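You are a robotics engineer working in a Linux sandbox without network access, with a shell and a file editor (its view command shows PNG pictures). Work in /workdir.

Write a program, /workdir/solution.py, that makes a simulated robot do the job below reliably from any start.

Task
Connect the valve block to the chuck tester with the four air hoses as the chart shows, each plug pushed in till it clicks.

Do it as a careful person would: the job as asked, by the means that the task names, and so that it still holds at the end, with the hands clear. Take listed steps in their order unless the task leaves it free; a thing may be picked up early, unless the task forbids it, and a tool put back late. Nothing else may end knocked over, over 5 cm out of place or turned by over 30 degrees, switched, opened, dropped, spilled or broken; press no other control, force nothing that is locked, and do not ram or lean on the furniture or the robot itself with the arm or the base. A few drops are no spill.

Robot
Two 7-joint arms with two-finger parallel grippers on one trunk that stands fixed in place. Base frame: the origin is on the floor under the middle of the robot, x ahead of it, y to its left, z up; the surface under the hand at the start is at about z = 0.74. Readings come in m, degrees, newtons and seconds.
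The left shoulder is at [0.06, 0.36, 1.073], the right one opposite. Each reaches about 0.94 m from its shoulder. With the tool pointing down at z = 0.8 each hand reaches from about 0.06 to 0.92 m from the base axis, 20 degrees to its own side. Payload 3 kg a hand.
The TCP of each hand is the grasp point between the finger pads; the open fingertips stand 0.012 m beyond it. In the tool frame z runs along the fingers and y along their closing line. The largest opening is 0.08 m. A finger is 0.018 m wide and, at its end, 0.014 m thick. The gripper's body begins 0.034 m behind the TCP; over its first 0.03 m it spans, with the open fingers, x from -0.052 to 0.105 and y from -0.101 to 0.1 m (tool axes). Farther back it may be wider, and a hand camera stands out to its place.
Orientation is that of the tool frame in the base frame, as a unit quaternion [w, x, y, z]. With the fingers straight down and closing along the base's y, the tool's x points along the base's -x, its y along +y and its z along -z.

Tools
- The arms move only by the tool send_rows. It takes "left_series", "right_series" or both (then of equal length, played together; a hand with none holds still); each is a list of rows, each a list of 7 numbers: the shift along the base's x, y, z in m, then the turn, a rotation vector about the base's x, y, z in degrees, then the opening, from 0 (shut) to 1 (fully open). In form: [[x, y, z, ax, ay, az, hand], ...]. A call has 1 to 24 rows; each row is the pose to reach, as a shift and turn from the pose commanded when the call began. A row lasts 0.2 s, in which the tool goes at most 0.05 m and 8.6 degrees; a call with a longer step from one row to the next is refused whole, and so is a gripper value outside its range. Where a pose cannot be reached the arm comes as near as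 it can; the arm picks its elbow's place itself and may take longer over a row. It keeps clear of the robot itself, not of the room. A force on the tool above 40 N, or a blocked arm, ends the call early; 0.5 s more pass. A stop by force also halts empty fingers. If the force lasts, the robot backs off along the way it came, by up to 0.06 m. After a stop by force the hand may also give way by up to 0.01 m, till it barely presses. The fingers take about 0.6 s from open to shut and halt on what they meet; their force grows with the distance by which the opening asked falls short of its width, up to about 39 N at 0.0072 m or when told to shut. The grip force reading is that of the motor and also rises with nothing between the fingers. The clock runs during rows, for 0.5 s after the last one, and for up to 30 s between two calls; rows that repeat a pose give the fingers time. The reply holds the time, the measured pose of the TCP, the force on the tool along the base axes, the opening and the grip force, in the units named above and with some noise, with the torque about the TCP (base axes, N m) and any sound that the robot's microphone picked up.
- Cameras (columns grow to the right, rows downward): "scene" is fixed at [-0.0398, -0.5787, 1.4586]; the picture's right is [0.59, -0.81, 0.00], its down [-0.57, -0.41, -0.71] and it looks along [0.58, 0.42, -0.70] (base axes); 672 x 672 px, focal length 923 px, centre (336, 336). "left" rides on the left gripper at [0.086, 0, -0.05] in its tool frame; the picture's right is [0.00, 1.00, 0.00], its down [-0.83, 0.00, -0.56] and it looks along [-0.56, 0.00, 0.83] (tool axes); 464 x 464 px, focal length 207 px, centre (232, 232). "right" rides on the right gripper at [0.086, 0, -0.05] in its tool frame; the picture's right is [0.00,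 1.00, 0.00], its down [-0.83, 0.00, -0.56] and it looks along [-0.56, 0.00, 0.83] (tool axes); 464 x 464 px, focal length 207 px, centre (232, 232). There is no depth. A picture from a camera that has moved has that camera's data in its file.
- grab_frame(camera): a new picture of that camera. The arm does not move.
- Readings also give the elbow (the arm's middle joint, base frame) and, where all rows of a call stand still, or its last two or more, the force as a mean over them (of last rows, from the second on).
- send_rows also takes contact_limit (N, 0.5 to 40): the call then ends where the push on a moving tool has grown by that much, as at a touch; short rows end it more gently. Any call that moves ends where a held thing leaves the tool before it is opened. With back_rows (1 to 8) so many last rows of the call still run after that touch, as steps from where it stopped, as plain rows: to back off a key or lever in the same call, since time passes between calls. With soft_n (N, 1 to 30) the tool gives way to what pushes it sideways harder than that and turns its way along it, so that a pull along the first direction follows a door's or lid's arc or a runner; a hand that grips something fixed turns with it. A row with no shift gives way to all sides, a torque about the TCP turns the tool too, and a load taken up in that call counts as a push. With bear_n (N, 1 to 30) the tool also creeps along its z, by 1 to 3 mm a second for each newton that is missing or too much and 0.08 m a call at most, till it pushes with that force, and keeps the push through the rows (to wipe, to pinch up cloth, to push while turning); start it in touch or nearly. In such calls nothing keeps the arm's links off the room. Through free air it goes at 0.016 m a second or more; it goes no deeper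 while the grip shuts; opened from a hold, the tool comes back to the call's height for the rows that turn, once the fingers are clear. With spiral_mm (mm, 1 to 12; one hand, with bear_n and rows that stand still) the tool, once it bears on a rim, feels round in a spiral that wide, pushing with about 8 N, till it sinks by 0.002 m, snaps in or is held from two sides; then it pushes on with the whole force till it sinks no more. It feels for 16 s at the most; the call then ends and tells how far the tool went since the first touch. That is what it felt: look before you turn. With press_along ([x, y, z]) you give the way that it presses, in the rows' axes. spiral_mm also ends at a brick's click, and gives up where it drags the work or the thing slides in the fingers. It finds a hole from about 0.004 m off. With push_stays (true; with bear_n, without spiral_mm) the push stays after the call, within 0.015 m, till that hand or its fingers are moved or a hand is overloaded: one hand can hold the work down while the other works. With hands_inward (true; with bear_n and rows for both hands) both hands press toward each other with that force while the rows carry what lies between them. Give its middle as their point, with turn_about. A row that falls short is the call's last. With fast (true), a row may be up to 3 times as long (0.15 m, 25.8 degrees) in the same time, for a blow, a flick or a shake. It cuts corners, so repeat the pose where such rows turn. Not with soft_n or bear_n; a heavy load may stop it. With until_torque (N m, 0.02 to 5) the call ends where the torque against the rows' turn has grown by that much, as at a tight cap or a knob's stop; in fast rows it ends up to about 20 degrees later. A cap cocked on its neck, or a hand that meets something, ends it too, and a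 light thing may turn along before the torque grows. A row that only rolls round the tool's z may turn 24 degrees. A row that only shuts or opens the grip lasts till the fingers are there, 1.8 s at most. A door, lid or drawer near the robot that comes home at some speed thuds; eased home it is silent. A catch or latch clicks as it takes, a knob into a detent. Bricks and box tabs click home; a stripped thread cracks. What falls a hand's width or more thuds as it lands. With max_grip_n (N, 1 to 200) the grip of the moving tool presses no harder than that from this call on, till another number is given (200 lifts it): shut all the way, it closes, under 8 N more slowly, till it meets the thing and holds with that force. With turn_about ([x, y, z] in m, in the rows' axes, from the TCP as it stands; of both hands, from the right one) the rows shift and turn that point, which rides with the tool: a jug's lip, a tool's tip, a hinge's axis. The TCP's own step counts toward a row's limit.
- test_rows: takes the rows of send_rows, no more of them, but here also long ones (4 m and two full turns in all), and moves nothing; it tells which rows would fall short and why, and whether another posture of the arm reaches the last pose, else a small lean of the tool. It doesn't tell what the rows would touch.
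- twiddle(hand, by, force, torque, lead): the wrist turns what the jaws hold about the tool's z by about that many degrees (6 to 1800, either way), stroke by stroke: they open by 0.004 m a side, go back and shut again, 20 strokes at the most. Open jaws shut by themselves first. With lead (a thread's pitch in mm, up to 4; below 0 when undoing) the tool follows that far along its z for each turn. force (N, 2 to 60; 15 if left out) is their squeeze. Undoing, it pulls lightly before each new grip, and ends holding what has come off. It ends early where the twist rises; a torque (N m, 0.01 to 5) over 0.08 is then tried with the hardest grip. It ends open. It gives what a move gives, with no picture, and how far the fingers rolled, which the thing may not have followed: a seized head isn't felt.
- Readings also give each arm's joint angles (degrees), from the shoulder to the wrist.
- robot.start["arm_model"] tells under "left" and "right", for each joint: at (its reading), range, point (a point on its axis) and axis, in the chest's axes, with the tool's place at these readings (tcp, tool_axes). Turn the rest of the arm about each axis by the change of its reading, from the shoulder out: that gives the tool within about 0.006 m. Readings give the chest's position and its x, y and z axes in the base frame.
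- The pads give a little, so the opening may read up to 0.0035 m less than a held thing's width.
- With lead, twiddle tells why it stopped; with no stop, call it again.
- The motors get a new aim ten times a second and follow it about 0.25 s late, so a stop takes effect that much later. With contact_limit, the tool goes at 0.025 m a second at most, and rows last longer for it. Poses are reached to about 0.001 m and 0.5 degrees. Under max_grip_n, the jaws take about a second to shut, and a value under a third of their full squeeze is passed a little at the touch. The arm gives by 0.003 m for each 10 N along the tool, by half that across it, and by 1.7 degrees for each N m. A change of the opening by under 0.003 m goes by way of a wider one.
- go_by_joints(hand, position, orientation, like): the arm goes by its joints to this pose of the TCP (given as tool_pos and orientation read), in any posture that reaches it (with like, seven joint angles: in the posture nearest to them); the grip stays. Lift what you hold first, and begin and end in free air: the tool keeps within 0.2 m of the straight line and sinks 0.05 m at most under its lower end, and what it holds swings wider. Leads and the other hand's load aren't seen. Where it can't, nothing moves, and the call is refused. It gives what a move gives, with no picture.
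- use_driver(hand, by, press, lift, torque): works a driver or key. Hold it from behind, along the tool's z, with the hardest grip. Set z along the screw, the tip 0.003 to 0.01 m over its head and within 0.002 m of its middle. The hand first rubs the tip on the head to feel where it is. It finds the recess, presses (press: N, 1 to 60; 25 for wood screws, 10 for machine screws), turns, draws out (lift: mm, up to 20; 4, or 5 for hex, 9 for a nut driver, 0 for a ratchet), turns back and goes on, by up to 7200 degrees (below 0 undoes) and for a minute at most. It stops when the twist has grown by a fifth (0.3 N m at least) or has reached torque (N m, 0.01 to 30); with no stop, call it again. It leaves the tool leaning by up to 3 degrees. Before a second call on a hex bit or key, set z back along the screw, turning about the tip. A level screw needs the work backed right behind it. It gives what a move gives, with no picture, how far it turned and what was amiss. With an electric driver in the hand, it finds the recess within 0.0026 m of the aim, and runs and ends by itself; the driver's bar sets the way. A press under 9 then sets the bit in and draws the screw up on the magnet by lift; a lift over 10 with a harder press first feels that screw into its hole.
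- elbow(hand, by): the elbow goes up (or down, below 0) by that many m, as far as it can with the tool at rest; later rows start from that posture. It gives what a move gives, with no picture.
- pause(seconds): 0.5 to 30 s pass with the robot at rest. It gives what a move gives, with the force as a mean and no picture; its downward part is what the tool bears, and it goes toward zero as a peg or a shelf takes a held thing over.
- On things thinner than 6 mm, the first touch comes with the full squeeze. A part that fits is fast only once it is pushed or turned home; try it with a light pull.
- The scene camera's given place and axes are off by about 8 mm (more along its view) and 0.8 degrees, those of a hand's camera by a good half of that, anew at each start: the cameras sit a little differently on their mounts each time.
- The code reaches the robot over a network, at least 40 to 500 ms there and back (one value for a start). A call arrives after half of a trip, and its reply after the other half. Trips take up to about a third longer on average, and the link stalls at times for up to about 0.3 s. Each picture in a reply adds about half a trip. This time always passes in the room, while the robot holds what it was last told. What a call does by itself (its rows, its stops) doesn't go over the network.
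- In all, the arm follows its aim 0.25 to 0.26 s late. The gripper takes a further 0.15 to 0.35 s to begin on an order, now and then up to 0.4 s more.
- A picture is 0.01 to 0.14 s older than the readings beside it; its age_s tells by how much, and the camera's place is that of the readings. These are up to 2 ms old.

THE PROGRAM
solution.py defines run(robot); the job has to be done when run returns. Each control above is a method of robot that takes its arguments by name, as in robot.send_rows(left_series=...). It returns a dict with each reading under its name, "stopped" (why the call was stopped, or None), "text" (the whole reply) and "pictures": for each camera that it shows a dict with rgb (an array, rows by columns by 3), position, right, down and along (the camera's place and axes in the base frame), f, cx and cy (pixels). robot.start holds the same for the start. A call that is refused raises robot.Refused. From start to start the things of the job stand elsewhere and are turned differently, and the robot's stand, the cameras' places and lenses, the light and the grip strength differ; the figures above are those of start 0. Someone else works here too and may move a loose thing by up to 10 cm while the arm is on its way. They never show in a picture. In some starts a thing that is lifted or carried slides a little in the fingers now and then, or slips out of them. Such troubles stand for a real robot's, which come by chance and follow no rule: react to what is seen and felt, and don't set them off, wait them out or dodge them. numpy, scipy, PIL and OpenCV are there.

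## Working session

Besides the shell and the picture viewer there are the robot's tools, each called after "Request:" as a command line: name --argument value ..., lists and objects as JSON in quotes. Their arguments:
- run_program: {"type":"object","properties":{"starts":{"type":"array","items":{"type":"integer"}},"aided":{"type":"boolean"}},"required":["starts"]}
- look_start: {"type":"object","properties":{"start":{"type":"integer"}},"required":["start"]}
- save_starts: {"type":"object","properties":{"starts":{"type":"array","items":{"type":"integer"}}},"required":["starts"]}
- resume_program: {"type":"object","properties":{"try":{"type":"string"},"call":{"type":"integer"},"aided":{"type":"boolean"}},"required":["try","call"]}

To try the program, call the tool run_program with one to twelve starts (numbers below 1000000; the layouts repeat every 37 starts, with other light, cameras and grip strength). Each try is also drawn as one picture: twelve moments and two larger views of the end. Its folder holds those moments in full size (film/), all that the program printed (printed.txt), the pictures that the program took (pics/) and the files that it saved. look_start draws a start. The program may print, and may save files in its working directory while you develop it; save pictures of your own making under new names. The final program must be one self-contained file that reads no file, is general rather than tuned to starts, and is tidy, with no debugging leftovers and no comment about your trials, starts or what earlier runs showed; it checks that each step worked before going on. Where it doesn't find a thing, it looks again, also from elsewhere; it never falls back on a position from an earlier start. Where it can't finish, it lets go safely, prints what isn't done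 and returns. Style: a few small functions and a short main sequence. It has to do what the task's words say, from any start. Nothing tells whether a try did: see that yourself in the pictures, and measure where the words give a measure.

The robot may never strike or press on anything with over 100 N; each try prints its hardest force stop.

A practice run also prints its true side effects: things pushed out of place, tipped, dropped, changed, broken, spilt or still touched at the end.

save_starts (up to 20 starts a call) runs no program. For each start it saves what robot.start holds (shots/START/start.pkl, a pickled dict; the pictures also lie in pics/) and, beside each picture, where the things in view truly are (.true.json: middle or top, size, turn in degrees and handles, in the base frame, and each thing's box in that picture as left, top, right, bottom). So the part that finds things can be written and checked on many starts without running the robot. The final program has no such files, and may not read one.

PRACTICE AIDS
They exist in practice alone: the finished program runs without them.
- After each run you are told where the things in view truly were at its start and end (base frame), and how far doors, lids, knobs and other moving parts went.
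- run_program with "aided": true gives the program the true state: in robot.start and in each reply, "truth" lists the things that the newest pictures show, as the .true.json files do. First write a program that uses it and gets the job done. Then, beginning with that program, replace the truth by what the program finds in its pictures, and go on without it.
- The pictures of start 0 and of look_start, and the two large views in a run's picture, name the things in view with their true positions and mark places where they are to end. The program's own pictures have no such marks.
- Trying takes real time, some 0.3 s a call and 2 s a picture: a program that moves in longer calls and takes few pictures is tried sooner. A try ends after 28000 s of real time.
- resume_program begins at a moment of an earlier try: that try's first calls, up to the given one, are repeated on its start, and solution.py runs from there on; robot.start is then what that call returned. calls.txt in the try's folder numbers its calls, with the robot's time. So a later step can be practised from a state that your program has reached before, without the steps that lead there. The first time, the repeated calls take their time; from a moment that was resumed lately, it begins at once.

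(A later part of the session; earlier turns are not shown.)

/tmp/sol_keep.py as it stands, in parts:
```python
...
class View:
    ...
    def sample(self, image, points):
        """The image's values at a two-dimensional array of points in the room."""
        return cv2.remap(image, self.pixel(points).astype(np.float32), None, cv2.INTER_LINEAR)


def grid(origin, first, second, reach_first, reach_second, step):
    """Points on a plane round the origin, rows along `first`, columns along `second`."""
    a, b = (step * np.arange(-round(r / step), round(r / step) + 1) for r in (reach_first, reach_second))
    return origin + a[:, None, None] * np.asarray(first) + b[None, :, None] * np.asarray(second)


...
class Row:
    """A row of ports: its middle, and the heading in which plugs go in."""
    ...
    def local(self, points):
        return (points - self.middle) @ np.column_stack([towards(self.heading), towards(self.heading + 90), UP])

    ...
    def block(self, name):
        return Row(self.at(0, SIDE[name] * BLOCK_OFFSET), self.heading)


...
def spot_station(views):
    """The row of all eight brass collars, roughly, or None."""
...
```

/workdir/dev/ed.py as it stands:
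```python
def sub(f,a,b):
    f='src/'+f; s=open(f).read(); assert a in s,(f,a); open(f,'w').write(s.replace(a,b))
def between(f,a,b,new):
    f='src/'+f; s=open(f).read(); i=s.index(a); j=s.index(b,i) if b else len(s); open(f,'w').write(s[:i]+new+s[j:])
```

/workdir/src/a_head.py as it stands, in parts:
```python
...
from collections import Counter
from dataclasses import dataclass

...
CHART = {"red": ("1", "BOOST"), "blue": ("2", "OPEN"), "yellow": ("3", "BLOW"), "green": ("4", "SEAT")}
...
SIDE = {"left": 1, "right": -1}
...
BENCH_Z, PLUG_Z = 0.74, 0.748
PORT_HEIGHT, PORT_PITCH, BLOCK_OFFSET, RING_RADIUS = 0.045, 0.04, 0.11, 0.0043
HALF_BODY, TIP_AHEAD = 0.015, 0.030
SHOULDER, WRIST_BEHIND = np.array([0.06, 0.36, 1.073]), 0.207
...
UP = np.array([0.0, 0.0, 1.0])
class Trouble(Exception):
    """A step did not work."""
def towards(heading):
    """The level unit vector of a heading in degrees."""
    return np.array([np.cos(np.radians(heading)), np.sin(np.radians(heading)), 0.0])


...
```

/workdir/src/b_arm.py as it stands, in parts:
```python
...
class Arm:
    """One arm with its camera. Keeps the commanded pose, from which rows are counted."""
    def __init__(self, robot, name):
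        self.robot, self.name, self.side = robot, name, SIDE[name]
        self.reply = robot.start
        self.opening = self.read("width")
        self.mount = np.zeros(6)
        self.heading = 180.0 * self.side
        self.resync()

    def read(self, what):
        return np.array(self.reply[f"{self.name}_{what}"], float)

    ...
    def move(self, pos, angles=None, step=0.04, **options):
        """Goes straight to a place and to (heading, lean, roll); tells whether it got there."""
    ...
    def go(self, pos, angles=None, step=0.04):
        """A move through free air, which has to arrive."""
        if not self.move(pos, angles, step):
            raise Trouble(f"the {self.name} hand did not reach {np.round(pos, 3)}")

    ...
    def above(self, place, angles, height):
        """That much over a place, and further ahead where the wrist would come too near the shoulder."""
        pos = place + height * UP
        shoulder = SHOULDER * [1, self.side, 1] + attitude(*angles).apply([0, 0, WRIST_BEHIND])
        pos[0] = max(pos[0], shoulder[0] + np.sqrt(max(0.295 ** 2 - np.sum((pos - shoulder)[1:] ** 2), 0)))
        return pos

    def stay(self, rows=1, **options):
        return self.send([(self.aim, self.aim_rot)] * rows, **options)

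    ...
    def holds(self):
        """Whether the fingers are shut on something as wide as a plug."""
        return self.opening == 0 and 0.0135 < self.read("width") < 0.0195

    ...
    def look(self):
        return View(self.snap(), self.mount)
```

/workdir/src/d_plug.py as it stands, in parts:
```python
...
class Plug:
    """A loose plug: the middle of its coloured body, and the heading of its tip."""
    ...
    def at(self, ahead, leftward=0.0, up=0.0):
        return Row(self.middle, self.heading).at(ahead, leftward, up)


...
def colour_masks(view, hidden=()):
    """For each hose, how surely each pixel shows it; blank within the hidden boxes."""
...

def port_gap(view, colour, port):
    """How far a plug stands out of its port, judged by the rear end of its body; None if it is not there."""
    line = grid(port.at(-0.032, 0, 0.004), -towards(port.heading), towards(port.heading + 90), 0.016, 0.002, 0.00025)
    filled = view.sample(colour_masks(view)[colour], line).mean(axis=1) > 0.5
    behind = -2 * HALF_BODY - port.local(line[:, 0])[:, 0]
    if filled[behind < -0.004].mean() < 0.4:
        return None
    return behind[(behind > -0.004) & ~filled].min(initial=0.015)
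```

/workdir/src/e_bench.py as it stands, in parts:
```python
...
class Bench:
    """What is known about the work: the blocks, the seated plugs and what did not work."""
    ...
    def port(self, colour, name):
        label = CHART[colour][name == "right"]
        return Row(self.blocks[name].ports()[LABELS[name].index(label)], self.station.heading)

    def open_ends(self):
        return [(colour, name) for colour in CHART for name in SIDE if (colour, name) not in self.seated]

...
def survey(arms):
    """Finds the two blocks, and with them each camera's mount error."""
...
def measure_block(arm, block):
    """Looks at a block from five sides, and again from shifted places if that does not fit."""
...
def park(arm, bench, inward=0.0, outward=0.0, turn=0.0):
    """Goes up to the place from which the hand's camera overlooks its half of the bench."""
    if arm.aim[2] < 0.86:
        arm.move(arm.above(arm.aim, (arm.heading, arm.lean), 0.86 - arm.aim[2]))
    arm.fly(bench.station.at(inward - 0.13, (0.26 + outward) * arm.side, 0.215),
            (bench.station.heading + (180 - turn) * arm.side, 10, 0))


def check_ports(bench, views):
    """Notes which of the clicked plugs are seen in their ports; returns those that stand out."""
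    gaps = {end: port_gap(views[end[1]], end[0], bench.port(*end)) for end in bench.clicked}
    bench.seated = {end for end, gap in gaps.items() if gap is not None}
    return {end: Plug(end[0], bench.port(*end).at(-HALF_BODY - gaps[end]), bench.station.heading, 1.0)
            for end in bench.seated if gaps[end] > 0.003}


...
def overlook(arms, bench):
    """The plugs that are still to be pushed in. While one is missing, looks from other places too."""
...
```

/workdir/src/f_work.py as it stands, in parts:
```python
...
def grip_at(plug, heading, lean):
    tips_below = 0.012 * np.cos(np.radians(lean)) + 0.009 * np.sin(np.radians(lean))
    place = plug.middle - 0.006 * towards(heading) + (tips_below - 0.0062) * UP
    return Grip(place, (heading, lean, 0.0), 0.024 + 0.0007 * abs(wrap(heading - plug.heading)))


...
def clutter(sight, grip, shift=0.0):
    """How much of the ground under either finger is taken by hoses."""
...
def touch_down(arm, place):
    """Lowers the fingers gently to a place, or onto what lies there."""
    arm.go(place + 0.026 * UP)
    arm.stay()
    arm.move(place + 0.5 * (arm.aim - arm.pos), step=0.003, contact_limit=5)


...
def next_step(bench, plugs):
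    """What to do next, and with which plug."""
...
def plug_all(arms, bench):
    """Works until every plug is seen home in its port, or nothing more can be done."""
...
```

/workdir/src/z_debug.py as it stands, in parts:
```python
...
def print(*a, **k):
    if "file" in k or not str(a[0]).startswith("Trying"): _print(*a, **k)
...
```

```bash
cd /workdir && cat src/e_bench.py
```

```text
# ---------------------------------------------------------------- the bench

def box_points(*spans):
    return np.stack(np.meshgrid(*(np.linspace(a, b, int((b - a) / 0.016) + 2) for a, b in spans)), -1).reshape(-1, 3)


# The gripper in its own axes: body, rear box, camera, wrist; and a finger from its pad outward.
HAND = np.vstack([box_points((-0.017, 0.017), (-0.101, 0.101), (-0.105, -0.034)),
                  box_points((-0.052, -0.028), (-0.018, 0.018), (-0.081, -0.044)),
                  box_points((0.071, 0.105), (-0.013, 0.013), (-0.083, -0.063)),
                  box_points((0.08, 0.092), (-0.013, 0.013), (-0.06, -0.049)),
                  box_points((-0.05, 0.05), (-0.1, 0.1), (-0.2, -0.105))[::3]])
FINGER = np.vstack([box_points((-0.009, 0.009), (0, 0.014), (-0.012, 0.012)),
                    box_points((-0.009, 0.009), (0.01, 0.026), (-0.034, -0.018))])

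# Collars, blocks, solenoids, chuck and chart, seen from the middle of the ports:
# how far inward each begins, its middle leftward, its half width and its top.
STANDING = ((0.0, 0.11, 0.07, 0.011), (0.0, -0.11, 0.07, 0.011), (0.011, 0.0, 0.197, 0.038),
            (0.018, 0.11, 0.075, 0.067), (0.012, -0.11, 0.03, 0.061), (0.06, 0.0, 0.6, 0.07), (0.10, 0.0, 0.6, 0.3))


# Other places to look from: how far inward and outward of the usual one, and the turn of the hand.
VANTAGES = ((-0.07, 0.08, 0), (0.05, -0.1, 25), (0.03, 0.1, -25))


class Bench:
    """What is known about the work: the blocks, the seated plugs and what did not work."""

    def __init__(self, station):
        self.station, self.blocks = station, {}
        self.clicked, self.seated = set(), set()
        self.tries, self.raked, self.sights = Counter(), [], {}

    def port(self, colour, name):
        label = CHART[colour][name == "right"]
        return Row(self.blocks[name].ports()[LABELS[name].index(label)], self.station.heading)

    def open_ends(self):
        return [(colour, name) for colour in CHART for name in SIDE if (colour, name) not in self.seated]

    def masks(self, view):
        """The colour masks without the blocks and the seated plugs."""
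        hidden = [corners(self.station, (0, 0.09), (-0.19, 0.19), (-0.012, 0.07))]
        hidden += [corners(self.port(*end), (-0.033, 0), (-0.011, 0.011), (-0.01, 0.01)) for end in self.seated]
        return colour_masks(view, hidden)

    def has_room(self, pos, angles, opening, filled=None, margin=0.005):
        """Whether the gripper stays clear of what stands there, and of the plugs in the filled ports."""
        fingers = [(FINGER + [0, opening / 2, 0]) * [1, side, 1] for side in (1, -1)]
        inward, leftward, up = self.station.local(pos + attitude(*angles).apply(np.vstack([HAND, *fingers]))).T
        plugs = [(-0.038, self.station.local(self.port(*end).middle)[1], 0.009, 0.009)
                 for end in (self.seated if filled is None else filled)]
        return not any(np.any((inward > front - margin) & (abs(leftward - middle) < half + margin) & (up < top + 0.002))
                       for front, middle, half, top in (*STANDING, *plugs))


def survey(arms):
    """Finds the two blocks, and with them each camera's mount error."""
    for x, y, z in ((0.45, -0.05, 1.02), (0.42, -0.15, 1.06), (0.48, 0.05, 1.06)):
        for arm in arms.values():
            arm.go([x, y + 0.22 * arm.side, z], (180 * arm.side, -8, 0))
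        station = spot_station([arm.look() for arm in arms.values()])
        if station:
            break
    else:
        raise Trouble("the blocks were not found")
    bench = Bench(station)
    for arm in arms.values():
        park(arm, bench)
    for arm in arms.values():
        bench.blocks[arm.name], arm.mount = measure_block(arm, station.block(arm.name))
        park(arm, bench)
    left, right = bench.blocks["left"].middle, bench.blocks["right"].middle
    bench.station = Row((left + right) / 2, np.degrees(np.arctan2(right[0] - left[0], left[1] - right[1])))
    return bench


def measure_block(arm, block):
    """Looks at a block from five sides, and again from shifted places if that does not fit."""
    for back, higher in ((0, 0), (0.012, 0.015), (0.02, -0.005)):
        pictures = []
        for inward, outward, up, turn, lean in ((-0.04, 0, 0.10, 205, -5), (-0.05, 0, 0.065, 180, -18),
                                                (-0.05, 0, 0.07, 150, -15), (-0.115, -0.03, 0.06, 85, 15),
                                                (-0.15, 0, 0.06, 0, 30)):
            arm.go(block.at(inward - back, outward * arm.side, up + higher),
                   (block.heading + turn * arm.side, lean, 0))
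            arm.stay()
            pictures.append(arm.snap())
        fit = fit_block(pictures, block)
        if fit:
            return fit
        arm.go(block.at(-0.13, 0, 0.15), (block.heading + 180 * arm.side, 0, 0))
    raise Trouble(f"the ports of the {arm.name} block were not found")


def park(arm, bench, inward=0.0, outward=0.0, turn=0.0):
    """Goes up to the place from which the hand's camera overlooks its half of the bench."""
    if arm.aim[2] < 0.86:
        arm.move(arm.above(arm.aim, (arm.heading, arm.lean), 0.86 - arm.aim[2]))
    arm.fly(bench.station.at(inward - 0.13, (0.26 + outward) * arm.side, 0.215),
            (bench.station.heading + (180 - turn) * arm.side, 10, 0))


def check_ports(bench, views):
    """Notes which of the clicked plugs are seen in their ports; returns those that stand out."""
    gaps = {end: port_gap(views[end[1]], end[0], bench.port(*end)) for end in bench.clicked}
    bench.seated = {end for end, gap in gaps.items() if gap is not None}
    return {end: Plug(end[0], bench.port(*end).at(-HALF_BODY - gaps[end]), bench.station.heading, 1.0)
            for end in bench.seated if gaps[end] > 0.003}


def loose_plugs(bench, views):
    """The loose plugs by colour and block, and both views with their masks."""
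    masks, plugs = {name: bench.masks(view) for name, view in views.items()}, {}
    for colour in CHART:
        ends = [end for end in bench.open_ends() if end[0] == colour]
        found = [plug for name, side in SIDE.items() if ends for plug in find_plugs(
            views[name], masks[name][colour], colour, bench_grid(bench.station, -0.14, 0.19 * side, 0.2, 0.27, 0.001))]
        found = sorted(distinct(found)[:len(ends)], key=lambda plug: -bench.station.local(plug.middle)[1])
        if 0 < len(found) < len(ends) and bench.station.local(found[0].middle)[1] < 0:
            ends.reverse()
        plugs.update(zip(ends, found))
    return plugs, {name: with_tips(views[name], masks[name], plugs.values()) for name in SIDE}


def overlook(arms, bench):
    """The plugs that are still to be pushed in. While one is missing, looks from other places too."""
    views = {name: arm.look() for name, arm in arms.items()}
    standing_out = check_ports(bench, views)
    plugs, bench.sights = loose_plugs(bench, views)
    for vantage in VANTAGES:
        if len(plugs) == len(bench.open_ends()):
            break
        for name, arm in arms.items():
            park(arm, bench, *vantage)
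            views[name] = arm.look()
            park(arm, bench)
        plugs = max(plugs, loose_plugs(bench, views)[0], key=len)
    return {**plugs, **standing_out}


def bench_grid(station, inward, leftward, reach_inward, reach_leftward, step):
    return grid(station.at(inward, leftward, PLUG_Z - station.middle[2]), towards(station.heading),
                towards(station.heading + 90), reach_inward, reach_leftward, step)
```

```bash
cd /workdir && cat src/f_work.py
```

```text
# ---------------------------------------------------------------- the steps

@dataclass
class Grip:
    """How to grip a lying plug: the TCP's place, the tool's angles and the opening."""
    place: np.ndarray
    angles: tuple
    opening: float


def grip_at(plug, heading, lean):
    tips_below = 0.012 * np.cos(np.radians(lean)) + 0.009 * np.sin(np.radians(lean))
    place = plug.middle - 0.006 * towards(heading) + (tips_below - 0.0062) * UP
    return Grip(place, (heading, lean, 0.0), 0.024 + 0.0007 * abs(wrap(heading - plug.heading)))


def plan_grip(bench, name, plug, filled=None, turns=(0, 14, -14, 28, -28)):
    """The plainest grip that there is room for, or None. Shutting fingers turn a plug into line."""
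    for turn in turns:
        heading = wrap(plug.heading + turn - bench.station.heading, 90 * SIDE[name])
        for lean in (20, 30, 37) if -40 < heading * SIDE[name] < 225 else ():
            grip = grip_at(plug, bench.station.heading + heading, lean)
            if bench.has_room(grip.place, grip.angles, grip.opening, filled):
                return grip
    return None


def clutter(sight, grip, shift=0.0):
    """How much of the ground under either finger is taken by hoses."""
    view, masks = sight
    ground = Row(np.r_[(grip.place + shift)[:2], PLUG_Z], grip.angles[0])
    return max(view.sample(sum(masks.values()), grid(ground.at(0.003, (grip.opening / 2 + 0.0075) * side),
                                                     towards(ground.heading), towards(ground.heading + 90),
                                                     0.012, 0.007, 0.001)).mean() for side in (1, -1))


def plan_landing(bench, sight, plug, grip):
    """The cost of the freest place along the plug's line to set the fingers down, and the shift to it."""
    shifts = [ahead * towards(plug.heading) for ahead in np.linspace(-0.06, 0.06, 25)]
    return min(((clutter(sight, grip, shift) + 2 * np.linalg.norm(shift), shift) for shift in shifts
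                if bench.has_room(grip.place + shift, grip.angles, grip.opening, margin=0.004)),
               key=lambda choice: choice[0])


def touch_down(arm, place):
    """Lowers the fingers gently to a place, or onto what lies there."""
    arm.go(place + 0.026 * UP)
    arm.stay()
    arm.move(place + 0.5 * (arm.aim - arm.pos), step=0.003, contact_limit=5)


def plan_rake(bench, name, sight, plug):
    """A free spot behind the hose near its plug, and the hand's pose that puts one fingertip there."""
    view, masks = sight
    station = bench.station
    points = bench_grid(station, *station.local(plug.middle)[:2], 0.2, 0.25, 0.002)
    ahead, aside, _ = grid(np.zeros(3), [1, 0, 0], [0, 1, 0], 0.024, 0.008, 0.002).transpose(2, 0, 1)
    under = mean_over(view.sample(sum(masks.values()), points), 1.0 * (abs(ahead) < 0.011))
    before = mean_over(view.sample(masks[plug.colour], points), 1.0 * ((ahead < -0.009) & (abs(aside) < 0.005)))
    costs = np.linalg.norm(points - plug.at(-0.028) - 0.018 * towards(station.heading), axis=2) + 0.3 * under
    for earlier in bench.raked:
        costs += 0.04 * (np.linalg.norm(points - earlier, axis=2) < 0.012)
    fit = (before > 0.25) & (under < 0.3)
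    for spot in points[fit][np.argsort(costs[fit])]:
        for roll in (15 * SIDE[name], -15 * SIDE[name]):
            angles = station.heading + 180 * SIDE[name], -30, roll
            tips = attitude(*angles).apply([[0, 0.047, 0.012], [0, -0.047, 0.012]])
            place = np.r_[spot[:2], BENCH_Z + 0.0075] - tips[np.argmin(tips[:, 2])]
            if bench.has_room(place, angles, 0.08):
                return spot, place, angles
    raise Trouble(f"there is no way to get behind the {plug.colour} hose")


def rake(arm, bench, plug):
    """Draws a hose towards the robot with one fingertip, so that there is room to grip its plug."""
    spot, place, angles = plan_rake(bench, arm.name, bench.sights[arm.name], plug)
    bench.raked.append(spot)
    inward = bench.station.local(spot)[0]
    way = min(max(inward + 0.14, 0.035) + 0.25 * np.linalg.norm(spot - plug.middle), inward + 0.215)
    arm.opening = 0.08
    arm.go(place + 0.1 * UP, angles)
    touch_down(arm, place)
    arm.move(arm.aim - way * towards(bench.station.heading), step=0.007, contact_limit=10)


def pick_up(arm, bench, plug):
    """Grips a plug after a close look; returns where its middle is in the tool's axes."""
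    grip = plan_grip(bench, arm.name, plug)
    arm.opening = 0.08
    arm.go(arm.above(grip.place, grip.angles, 0.1), grip.angles)
    arm.stay()
    view = arm.look()
    masks = bench.masks(view)
    points = bench_grid(bench.station, *bench.station.local(plug.middle)[:2], 0.1, 0.1, 0.001)
    near = [other for colour in CHART for other in find_plugs(view, masks[colour], colour, points)]
    plug = next((other for other in near if other.colour == plug.colour
                 and np.linalg.norm(other.middle - plug.middle) < 0.04), None)
    grip = plug and plan_grip(bench, arm.name, plug)
    if not grip:
        raise Trouble("the plug is not to be had where it lay")
    shift = plan_landing(bench, with_tips(view, masks, near), plug, grip)[1]
    arm.opening = grip.opening
    arm.go(arm.above(grip.place + shift, grip.angles, 0.075), grip.angles)
    touch_down(arm, grip.place + shift)
    if np.linalg.norm(shift) > 0.001:
        arm.move(arm.aim - shift, step=0.005, contact_limit=10)
    return shut_on(arm, plug)


def shut_on(arm, plug):
    """Shuts the fingers on a plug; returns where its middle is in the tool's axes."""
    opening = arm.opening
    arm.grip(0.0)
    if not arm.holds():
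        arm.grip(opening + 0.004)
        raise Trouble("the fingers did not get the plug")
    return arm.rot.inv().apply(plug.middle - arm.pos) * [1, 0, 1]


def check_hold(arm):
    if not arm.holds():
        raise Trouble("the plug slipped out of the fingers")


def carry(arm, bench, port, held):
    """Brings the held plug before its port, as low as there is room for."""
    angles = port.heading, arm.lean, 0.0
    goal = port.at(-0.11, 0, 0.015)
    way = np.linspace(np.r_[arm.aim, arm.heading], np.r_[goal, port.heading], 15)
    rise = next((rise for rise in (0.0, 0.03) if all(
        bench.has_room(pose[:3] + rise * UP, (pose[3], arm.lean), 0.018) for pose in way)), 0.06)
    if rise:
        arm.go(arm.aim + rise * UP, step=0.015)
    arm.go(goal + rise * UP, angles, step=0.02)
    arm.go(port.at(-TIP_AHEAD - 0.015, 0, 0.004) - attitude(*angles).apply(held), step=0.015)
    arm.stay()


def push_in(arm, port, held):
    """Feels the plug into its port and pushes it till it clicks."""
    check_hold(arm)
    arm.go(port.at(-TIP_AHEAD - 0.004) - arm.rot.apply(held) + 0.5 * (arm.aim - arm.pos))
    for force in (22, 30):
        arm.stay(bear_n=force, spiral_mm=6, press_along=towards(port.heading).tolist())
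        arm.resync()
        if "snap" in str(arm.reply.get("heard")):
            return arm.grip(0.024)
    raise Trouble("the plug did not click in")


def connect(arm, bench, plug):
    """Takes a plug from the bench to its port."""
    port = bench.port(plug.colour, arm.name)
    held = pick_up(arm, bench, plug)
    arm.go(arm.above(arm.aim, (arm.heading, arm.lean), 0.045), step=0.015)
    check_hold(arm)
    carry(arm, bench, port, held)
    push_in(arm, port, held)
    bench.clicked.add((plug.colour, arm.name))


def reconnect(arm, bench, plug):
    """Draws a plug that stands out of its port back, and pushes it in anew."""
    grip = grip_at(plug, plug.heading, 20)
    arm.opening = grip.opening
    arm.go(grip.place + 0.08 * UP, grip.angles)
    touch_down(arm, grip.place)
    held = shut_on(arm, plug)
    bench.clicked.remove((plug.colour, arm.name))
    arm.go(arm.aim - 0.025 * towards(plug.heading), step=0.004)
    push_in(arm, bench.port(plug.colour, arm.name), held)
    bench.clicked.add((plug.colour, arm.name))


def let_go(arm, bench, colour):
    """Lays what the hand holds on a free part of the bench."""
    if arm.holds():
        station = bench.station
        if station.local(arm.aim)[0] > -0.1:
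            arm.move(arm.aim - 0.04 * towards(station.heading), step=0.005)
        heading = station.heading + 45 * arm.side
        spots = [Plug(colour, station.at(inward, outward * arm.side, PLUG_Z - station.middle[2]), heading, 1.0)
                 for inward in (-0.14, -0.17, -0.11) for outward in (0.23, 0.2, 0.26)]
        grip = min((grip_at(spot, heading, arm.lean) for spot in spots), key=lambda grip: round(clutter(bench.sights[arm.name], grip), 1))
        arm.go(np.r_[arm.aim[:2], max(arm.aim[2], 0.8)])
        arm.go(grip.place + 0.04 * UP, grip.angles, step=0.02)
        touch_down(arm, grip.place)
    arm.grip(max(arm.opening, 0.024))


# ---------------------------------------------------------------- the job

def swept(bench, plug, name):
    """How much of the other loose hoses lies where this one will be drawn along; their plugs count most."""
    view, masks = bench.sights[name]
    points = bench_grid(bench.station, -0.15, 0.0, 0.18, 0.33, 0.003)
    from_plug, from_port = (np.linalg.norm((points - thing.middle)[..., :2], axis=2)
                            for thing in (plug, bench.port(plug.colour, name)))
    own = (view.sample(masks[plug.colour], points) > 0.5) & (from_plug < 0.3)
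    own[peak(-from_plug)] = own[peak(-from_port)] = True
    area = cv2.fillConvexPoly(np.zeros(own.shape), cv2.convexHull(cv2.findNonZero(own.astype(np.uint8))), 1)
    others = sum(view.sample(masks[colour], points) for colour in {end[0] for end in bench.open_ends()} - {plug.colour})
    others = others + np.zeros(own.shape)
    return 0.0015 * np.sum(cv2.dilate(area, np.ones((7, 7))) * (others + 6 * cv2.erode(others, np.ones((3, 3)))))


def effort(bench, plugs, end):
    """How awkward it is to take this plug next."""
    colour, name = end
    plug, port = plugs[end], bench.port(*end).middle
    cost = plan_landing(bench, bench.sights[name], plug, plan_grip(bench, name, plug))[0] + swept(bench, plug, name)
    other = plugs.get((colour, "left" if name == "right" else "right"))
    if other:
        cost += 0.15 + 2 * max(np.linalg.norm(other.middle - port) - 0.4, 0)
    return cost + np.linalg.norm(plug.middle - port) + 0.2 * max(bench.tries[connect, end] - 1, 0)


def next_step(bench, plugs):
    """What to do next, and with which plug."""
    for end in bench.seated & set(plugs):
        return reconnect, end
    stuck = [end for end in plugs if not plan_grip(bench, end[1], plugs[end])]
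    tight = [end for end in plugs if end in stuck or not bench.seated
             and not plan_grip(bench, end[1], plugs[end], bench.open_ends(), (0, 14, -14))]
    to_rake = [end for end in tight if bench.tries[rake, end] < 3 or len(stuck) == len(plugs)]
    if to_rake:
        return rake, min(to_rake, key=lambda end: (bench.tries[rake, end], bench.station.local(plugs[end].middle)[0]))
    return connect, min((end for end in plugs if end not in stuck), key=lambda end: effort(bench, plugs, end))


def plug_all(arms, bench):
    """Works until every plug is seen home in its port, or nothing more can be done."""
    for _ in range(40):
        plugs = overlook(arms, bench)
        if not plugs:
            return
        step, end = next_step(bench, plugs)
        arm = arms[end[1]]
        bench.tries[step, end] += 1
        try:
            step(arm, bench, plugs[end])
        except Trouble as trouble:
            print(f"Trying again with the {end[0]} hose: {trouble}.")
            let_go(arm, bench, end[0])
        park(arm, bench)


def run(robot):
    arms = {name: Arm(robot, name) for name in SIDE}
    undone = ["all four hoses"]
    try:
        bench = survey(arms)
        plug_all(arms, bench)
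        undone = bench.open_ends()
    except (Trouble, robot.Refused) as trouble:
        print(f"Giving up: {trouble}.")
    print("Not plugged in:", undone)
```

```bash
cd /workdir && cat src/z_debug.py build.sh dev/seat_dbg.py dev/show.py dev/sec.sh dev/stat.py dev/ed.py
```

```text
# ================================================================ DEBUG (not in the final file)
import pickle as _pk, traceback as _tb
_LOG, _F = [], open("log.txt", "w")
def _say(*a): print(*a, file=_F, flush=True)
def _r(x, k=1000): return np.round(np.asarray(x, float) * k, 1).tolist()
_N = [0, 0]; _AIM = [np.zeros(3)]
_send = Arm.send
def _send2(self, poses, **o):
    _AIM[0] = poses[-1][0]; return _send(self, poses, **o)
Arm.send = _send2
class _Robot:
    def __init__(self, robot): self._robot, self.start, self.Refused = robot, robot.start, robot.Refused
    def __getattr__(self, name):
        def call(**kw):
            r = getattr(self._robot, name)(**kw); _N[0] += 1
            if name == "grab_frame": return r
            h = "left" if "left_series" in kw or kw.get("hand") == "left" else "right"
            opt = {k: v for k, v in kw.items() if "series" not in k}
            if name != "test_rows":
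                _say(f"   #{_N[0]} t{r.get('clock')} {name[:4]} {h[0]} n{len(kw.get(h + '_series', []))} pos{_r(r[h + '_tool_pos'])} e{_r(r[h + '_tool_pos'] - _AIM[0])} F{r[h + '_wrist_force']} w{r[h + '_width']} j{np.round(r[h + '_joint angles']).astype(int).tolist()}", opt or "", r.get("heard") or "", (r["stopped"] or "")[:70])
            if name == "go_by_joints": _S.append("J")
            if kw.get("bear_n") == 30: _S.append("(30)")
            if "passed its limit" in (r["stopped"] or ""): _S.append(f"F@{_N[0]}")
            return r
        return call
_snap = Arm.snap
_TAG = ["start"]
def _snap2(self):
    p = _snap(self); _N[1] += 1
    _LOG.append(dict(tag=_TAG[-1], n=_N[0], arm=self.name, pic={k: (cv2.imencode(".png", np.asarray(v))[1] if k == "rgb" else v) for k, v in p.items()}, mount=self.mount, pos=self.pos, rot=self.rot.as_quat(), width=self.read("width"), info=dict(_INFO)))
    return p
Arm.snap = _snap2
_INFO = {}
def _wrap(name):
    f = globals()[name]
    def g(*a, **k):
        arm = next((x for x in a if isinstance(x, Arm)), None); plug = next((x for x in a if isinstance(x, Plug)), None)
        bench = next((x for x in a if isinstance(x, Bench)), None)
        if bench: _INFO.update(station=(bench.station.middle, bench.station.heading), seated=list(bench.seated), blocks={n: (b.middle, b.heading) for n, b in bench.blocks.items()})
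        if plug: _INFO.update(colour=plug.colour)
        if name == "check_hold": pass
        if name not in ("plan_landing", "check_hold", "port_gap", "effort"): _say(f"{name} @{_N[0]}", arm.name if arm else "", f"{plug.colour} {_r(bench.station.local(plug.middle)[:2])} h{plug.heading} s{plug.score:.2f}" if plug and bench else "")
        _TAG.append(name)
        if name == "rake": _S.append(f"~{plug.colour[0]}{arm.name[0].upper()}")
        if name == "reconnect": _S.append(f"RE{plug.colour[0]}{arm.name[0].upper()}")
        if name == "pick_up": _S.append(f"{plug.colour[0]}{arm.name[0].upper()}")
        try:
            r = f(*a, **k)
        except Trouble as t:
            _say(f"!! {name}: {t}"); _S.append(f"!{name}@{_N[0]}"); raise
        finally: _TAG.pop()
        if name == "pick_up": _say("   held", _r(r)); _INFO.update(held=r)
        if name == "plan_landing" and _TAG[-1] == "pick_up":
            d = r[1] @ towards(plug.heading) * 1000; _say("   landing", round(r[0], 2), round(d))
            if abs(d) > 1: _S[-1] += f"{d:+.0f}"
        if name == "port_gap" and (r is None or abs(r) > 0.0015): _say("   gap", a[1], None if r is None else _r(r))
        if name == "effort": _say("   effort", a[2], round(r, 2))
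        if name == "overlook": _say("   ", " ".join(f"{c[0]}{n[0].upper()}{np.round(bench.station.local(p.middle)[:2] * 1000).astype(int).tolist()}h{p.heading % 360}s{p.score:.2f}" for (c, n), p in r.items()))
        return r
    globals()[name] = g
_S = []
for _n in ("reconnect", "effort", "port_gap", "rake", "pick_up", "carry", "push_in", "let_go", "overlook", "measure_block", "check_hold", "plan_landing"):
    if _n in globals(): _wrap(_n)
_run = run
_print = print
def print(*a, **k):
    if "file" in k or not str(a[0]).startswith("Trying"): _print(*a, **k)
def run(robot):
    try: _run(_Robot(robot))
    except Exception: _say(_tb.format_exc()); print(_tb.format_exc()[-400:])
    finally:
        _pk.dump(_LOG, open("log.pkl", "wb")); print(" ".join(_S)); _say("SUMMARY", " ".join(_S))
#!/bin/bash
cd /workdir; cat src/[a-g]_*.py > solution.py; [ "$1" = final ] || cat src/z_debug.py >> solution.py; python -m py_compile solution.py
import sys; sys.argv=sys.argv[:2]; pat=sys.argv[1]
__name__='x'; exec(open('dev/show.py').read())
import glob
G=[]
for d in sorted(glob.glob(pat)):
    L=load(d); O=[e for e in L if e['tag']=='overlook']
    for e in O:
        b=Bench(Row(*e['info']['station'])); b.blocks={n:Row(*v) for n,v in e['info']['blocks'].items()}
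        if np.linalg.norm(b.station.local(e['pos'])-[-0.13,0.26*SIDE[e['arm']],0.215])>0.01: continue
        for c,n in sorted(e['info']['seated']):
            if n!=e['arm']: continue
            g=port_gap(e['view'],c,b.port(c,n))
            if g is None or g>0.0022: print(d[5:],e['n'],c,n,g and round(g*1000,1),end=' | ')
            else: G.append(g*1000)
print(); print(len(G),np.percentile(G,[0,1,10,50,90,99,100]).round(1))
import sys,pickle; sys.path.insert(0,'dev'); sys.path.insert(0,'.')
import geo,os,numpy as np,cv2
src=''.join(open(f).read() for f in sorted(__import__('glob').glob('src/[a-g]_*.py')))
exec(src)
def load(d):
    L=pickle.load(open(d+'/log.pkl','rb'))
    for e in L: e['pic']['rgb']=cv2.imdecode(e['pic']['rgb'],cv2.IMREAD_UNCHANGED); e['view']=View(e['pic'],e['mount'])
    return L
def maps(L,step=0.0015):
    O=[e for e in L if e['tag']=='overlook']; ims=[]
    for a,b in zip(O[::2],O[1::2]):
        st=Row(*a['info']['station'])
        im=np.hstack([e['view'].sample(e['view'].rgb,grid(st.at(-0.125,0.19*SIDE[e['arm']],-0.037),[-1,0,0],[0,-1,0],0.195,0.19,step)) for e in (a,b)])
        cv2.putText(im,f"@{a['n']}",(3,14),0,.5,(255,255,255)); ims.append(im)
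    return ims
if __name__=='__main__':
    L=load(sys.argv[1]); what=sys.argv[2]
    lo,hi=(int(x) for x in sys.argv[3:5]) if len(sys.argv)>3 else (0,1e9)
    L=[e for e in L if lo<=e['n']<=hi]
    if what=='maps': geo.sheet(maps(L,0.0017),'v/a.png',cols=4)
    else:
        ims=[]
        for e in L:
            if e['tag'] in what.split(','):
                im=e['pic']['rgb'][120:400,92:372].copy(); cv2.putText(im,f"{e['tag']}@{e['n']}",(3,14),0,.5,(255,255,255)); ims.append(im)
        geo.sheet(ims,'v/a.png',cols=6)
#!/bin/bash
# sec.sh run from to  : log lines of calls from..to
awk -v a=$2 -v b=$3 '{ if (match($0,/^ +#[0-9]+/)) n=substr($1,2)+0; if (n>=a && n<=b) print }' runs/$1/log.txt | sed "s/ j\[[^]]*\]//; s/ send//; s/'//g; s/, /,/g" | cut -c1-${4:-190}
import sys,re,glob,numpy as np
rows=[]
for d in sorted(glob.glob(sys.argv[1])):
    L=open(d+'/log.txt').read().split('\n')
    for i,l in enumerate(L):
        if l.startswith('pick_up'): g=l; land=None
        if 'landing' in l: land=l.split()[1:]
        if l.startswith('   held'): held=l[8:].replace(' ',''); w0=re.search(r' w([0-9.]+)',L[i-1]).group(1)
        if 'spiral_mm' in l and "bear_n': 30" not in l:
            e=re.search(r' e(\[.*?\])',l).group(1).replace(' ',''); w1=re.search(r' w([0-9.]+)',L[i-1]).group(1); w2=re.search(r' w([0-9.]+)',l).group(1)
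            t=float(re.search(r' t([0-9.]+)',l).group(1))-float(re.search(r' t([0-9.]+)',L[i-1]).group(1))
            rows.append((float(w1),'snap' in l,f"{d[5:]} {' '.join(g.split()[1:7])} land{land} held{held} w{w0},{w1},{w2} e{e} t{t:.1f} {'snap' if 'snap' in l else 'NO'}",float(e[1:].split(',')[0]),t))
print(len(rows),'insertions',sum(r[1] for r in rows),'snaps')
for r in sorted(rows):
    if r[0]<0.0164 or not r[1] or abs(r[3]-19.3)>3 or r[4]>6: print(r[2].replace("'",""))
def sub(f,a,b):
    f='src/'+f; s=open(f).read(); assert a in s,(f,a); open(f,'w').write(s.replace(a,b))
def between(f,a,b,new):
    f='src/'+f; s=open(f).read(); i=s.index(a); j=s.index(b,i) if b else len(s); open(f,'w').write(s[:i]+new+s[j:])
```

```bash
cd /workdir && cat > /tmp/e.py <<'EOF'
exec(open('dev/ed.py').read())
between('d_plug.py','def port_gap',None,'''def port_gap(view, colour, port):
    """How far a plug stands out of its port, judged by the rear end of its body; None if it is not there."""
    line = grid(port.at(-0.032, 0, 0.004), -towards(port.heading), towards(port.heading + 90), 0.016, 0.002, 0.00025)
    filled = view.sample(colour_masks(view)[colour], line).mean(axis=1) > 0.5
    behind = -SEATED_REAR - port.local(line[:, 0])[:, 0]
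    if filled[behind < -0.002].mean() < 0.4:
        return None
    return behind[(behind > -0.002) & ~filled].min(initial=0.017)


''')
sub('a_head.py','HALF_BODY, TIP_AHEAD = 0.015, 0.030','HALF_BODY, TIP_AHEAD, SEATED_REAR = 0.015, 0.030, 0.028')
sub('e_bench.py','if gaps[end] > 0.003}','if gaps[end] > 0.0035}')
sub('z_debug.py','abs(r) > 0.0015','abs(r) > 0.0025')
EOF
python /tmp/e.py && sed -i 's/g>0.0022/g>0.003/' dev/seat_dbg.py && ./build.sh && python dev/seat_dbg.py 'runs/01[48]_*'
```

```text
014_start0 112 yellow right 4.8 | 014_start0 136 yellow right 4.5 | 014_start0 160 yellow right 4.5 | 014_start0 185 yellow right 5.0 | 014_start0 209 yellow right 5.0 | 014_start0 233 yellow right 5.3 | 018_start13 265 red right None | 018_start2 402 red right None | 018_start2 434 green right None | 
777 [-1.8 -1.5 -0.8  0.   1.   2.   2.7]
```

```bash
cd /workdir && cat > /tmp/e.py <<'EOF'
exec(open('dev/ed.py').read())
between('f_work.py','def let_go','# ---------------------------------------------------------------- the job','''def lay_aside(arm, bench, colour):
    """Takes a held plug down onto a free part of the bench."""
    station = bench.station
    if station.local(arm.aim)[0] > -0.1:
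        arm.go(arm.aim - 0.04 * towards(station.heading), step=0.005)
    heading = station.heading + 45 * arm.side
    spots = [station.at(inward, outward * arm.side, PLUG_Z - station.middle[2])
             for inward in (-0.14, -0.17, -0.11) for outward in (0.23, 0.2, 0.26)]
    grips = [grip_at(Plug(colour, spot, heading, 1.0), heading, arm.lean) for spot in spots]
    grip = min(grips, key=lambda grip: round(clutter(bench.sights[arm.name], grip), 1))
    arm.go(np.r_[arm.aim[:2], max(arm.aim[2], 0.8)])
    arm.go(grip.place + 0.04 * UP, grip.angles, step=0.02)
    touch_down(arm, grip.place)


def let_go(arm):
    """Lowers what the hand holds till it rests, opens the fingers and rises."""
    if arm.holds() and arm.aim[2] > PLUG_Z + 0.015:
        arm.move(np.r_[arm.aim[:2], PLUG_Z + 0.01], step=0.005, contact_limit=5)
    arm.grip(max(arm.opening, 0.024))
    arm.rise()


''')
between('f_work.py','def plug_all',None,'''def plug_all(arms, bench):
    """Works until every plug is seen home in its port, or nothing more can be done."""
    for steps_left in range(40, -1, -1):
        plugs = overlook(arms, bench)
        if not plugs or not steps_left:
            return
        step, end = next_step(bench, plugs)
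        arm = arms[end[1]]
        bench.tries[step, end] += 1
        try:
            step(arm, bench, plugs[end])
        except Trouble as trouble:
            print(f"Trying again with the {end[0]} hose: {trouble}.")
            if arm.holds():
                with suppress(Trouble):
                    lay_aside(arm, bench, end[0])
            let_go(arm)
        park(arm, bench)


def run(robot):
    arms = {name: Arm(robot, name) for name in SIDE}
    bench = Bench()
    try:
        survey(arms, bench)
        plug_all(arms, bench)
    except (Trouble, robot.Refused) as trouble:
        print(f"Giving up: {trouble}.")
        for arm in arms.values():
            let_go(arm)
    undone = [f"{colour} in {CHART[colour][name == 'right']}" for colour, name in [*bench.open_ends(), *bench.proud]]
    print(f"Not plugged in: {', '.join(undone)}." if undone else "All eight plugs have clicked in and are seen home.")
''')
sub('a_head.py','from dataclasses','from contextlib import suppress\nfrom dataclasses')
sub('b_arm.py','''    def stay(self''','''    def rise(self):
        """Goes up to where nothing on the bench is in the way."""
        if self.aim[2] < 0.86:
            self.move(self.above(self.aim, (self.heading, self.lean), 0.86 - self.aim[2]))

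    def stay(self''')
sub('e_bench.py','''    if arm.aim[2] < 0.86:
        arm.move(arm.above(arm.aim, (arm.heading, arm.lean), 0.86 - arm.aim[2]))
''','''    arm.rise()
''')
sub('e_bench.py','''    def __init__(self, station):
        self.station, self.blocks = station, {}
        self.clicked, self.seated = set(), set()
''','''    def __init__(self):
        self.station, self.blocks = None, {}
        self.clicked, self.seated, self.proud = set(), set(), {}
''')
between('e_bench.py','def survey','def measure_block','''def survey(arms, bench):
    """Finds the two blocks, and with them each camera's mount error."""
    for x, y, z in ((0.45, -0.05, 1.02), (0.42, -0.15, 1.06), (0.48, 0.05, 1.06)):
        for arm in arms.values():
            arm.go([x, y + 0.22 * arm.side, z], (180 * arm.side, -8, 0))
        bench.station = spot_station([arm.look() for arm in arms.values()])
        if bench.station:
            break
    else:
        raise Trouble("the blocks were not found")
    for arm in arms.values():
        park(arm, bench)
    for arm in arms.values():
        bench.blocks[arm.name], arm.mount = measure_block(arm, bench.station.block(arm.name))
        park(arm, bench)
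    left, right = bench.blocks["left"].middle, bench.blocks["right"].middle
    bench.station = Row((left + right) / 2, np.degrees(np.arctan2(right[0] - left[0], left[1] - right[1])))


''')
between('e_bench.py','def check_ports','def loose_plugs','''def check_ports(bench, views):
    """Notes which of the clicked plugs are seen in their ports, and which of them stand proud."""
    gaps = {end: port_gap(views[end[1]], end[0], bench.port(*end)) for end in bench.clicked}
    bench.seated = {end for end, gap in gaps.items() if gap is not None}
    bench.proud = {end: Plug(end[0], bench.port(*end).at(-HALF_BODY - gaps[end]), bench.station.heading, 1.0)
                   for end in bench.seated if gaps[end] > 0.0035}


''')
sub('e_bench.py','    standing_out = check_ports(bench, views)','    check_ports(bench, views)')
sub('e_bench.py','**standing_out}','**bench.proud}')
sub('f_work.py','    for end in bench.seated & set(plugs):','    for end in bench.proud:')
sub('z_debug.py','if bench: _INFO','if bench and bench.station: _INFO')
sub('z_debug.py','"let_go", ','"lay_aside", ')
EOF
python /tmp/e.py && ./build.sh && grep -rn "Bench(" dev/*.py | head -20; sed -i 's/b=Bench(Row(\*e\[.info.\]\[.station.\]));/b=Bench(); b.station=Row(*e["info"]["station"]);/' dev/seat_dbg.py
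```

```text
dev/seat_dbg.py:8:        b=Bench(Row(*e['info']['station'])); b.blocks={n:Row(*v) for n,v in e['info']['blocks'].items()}
```

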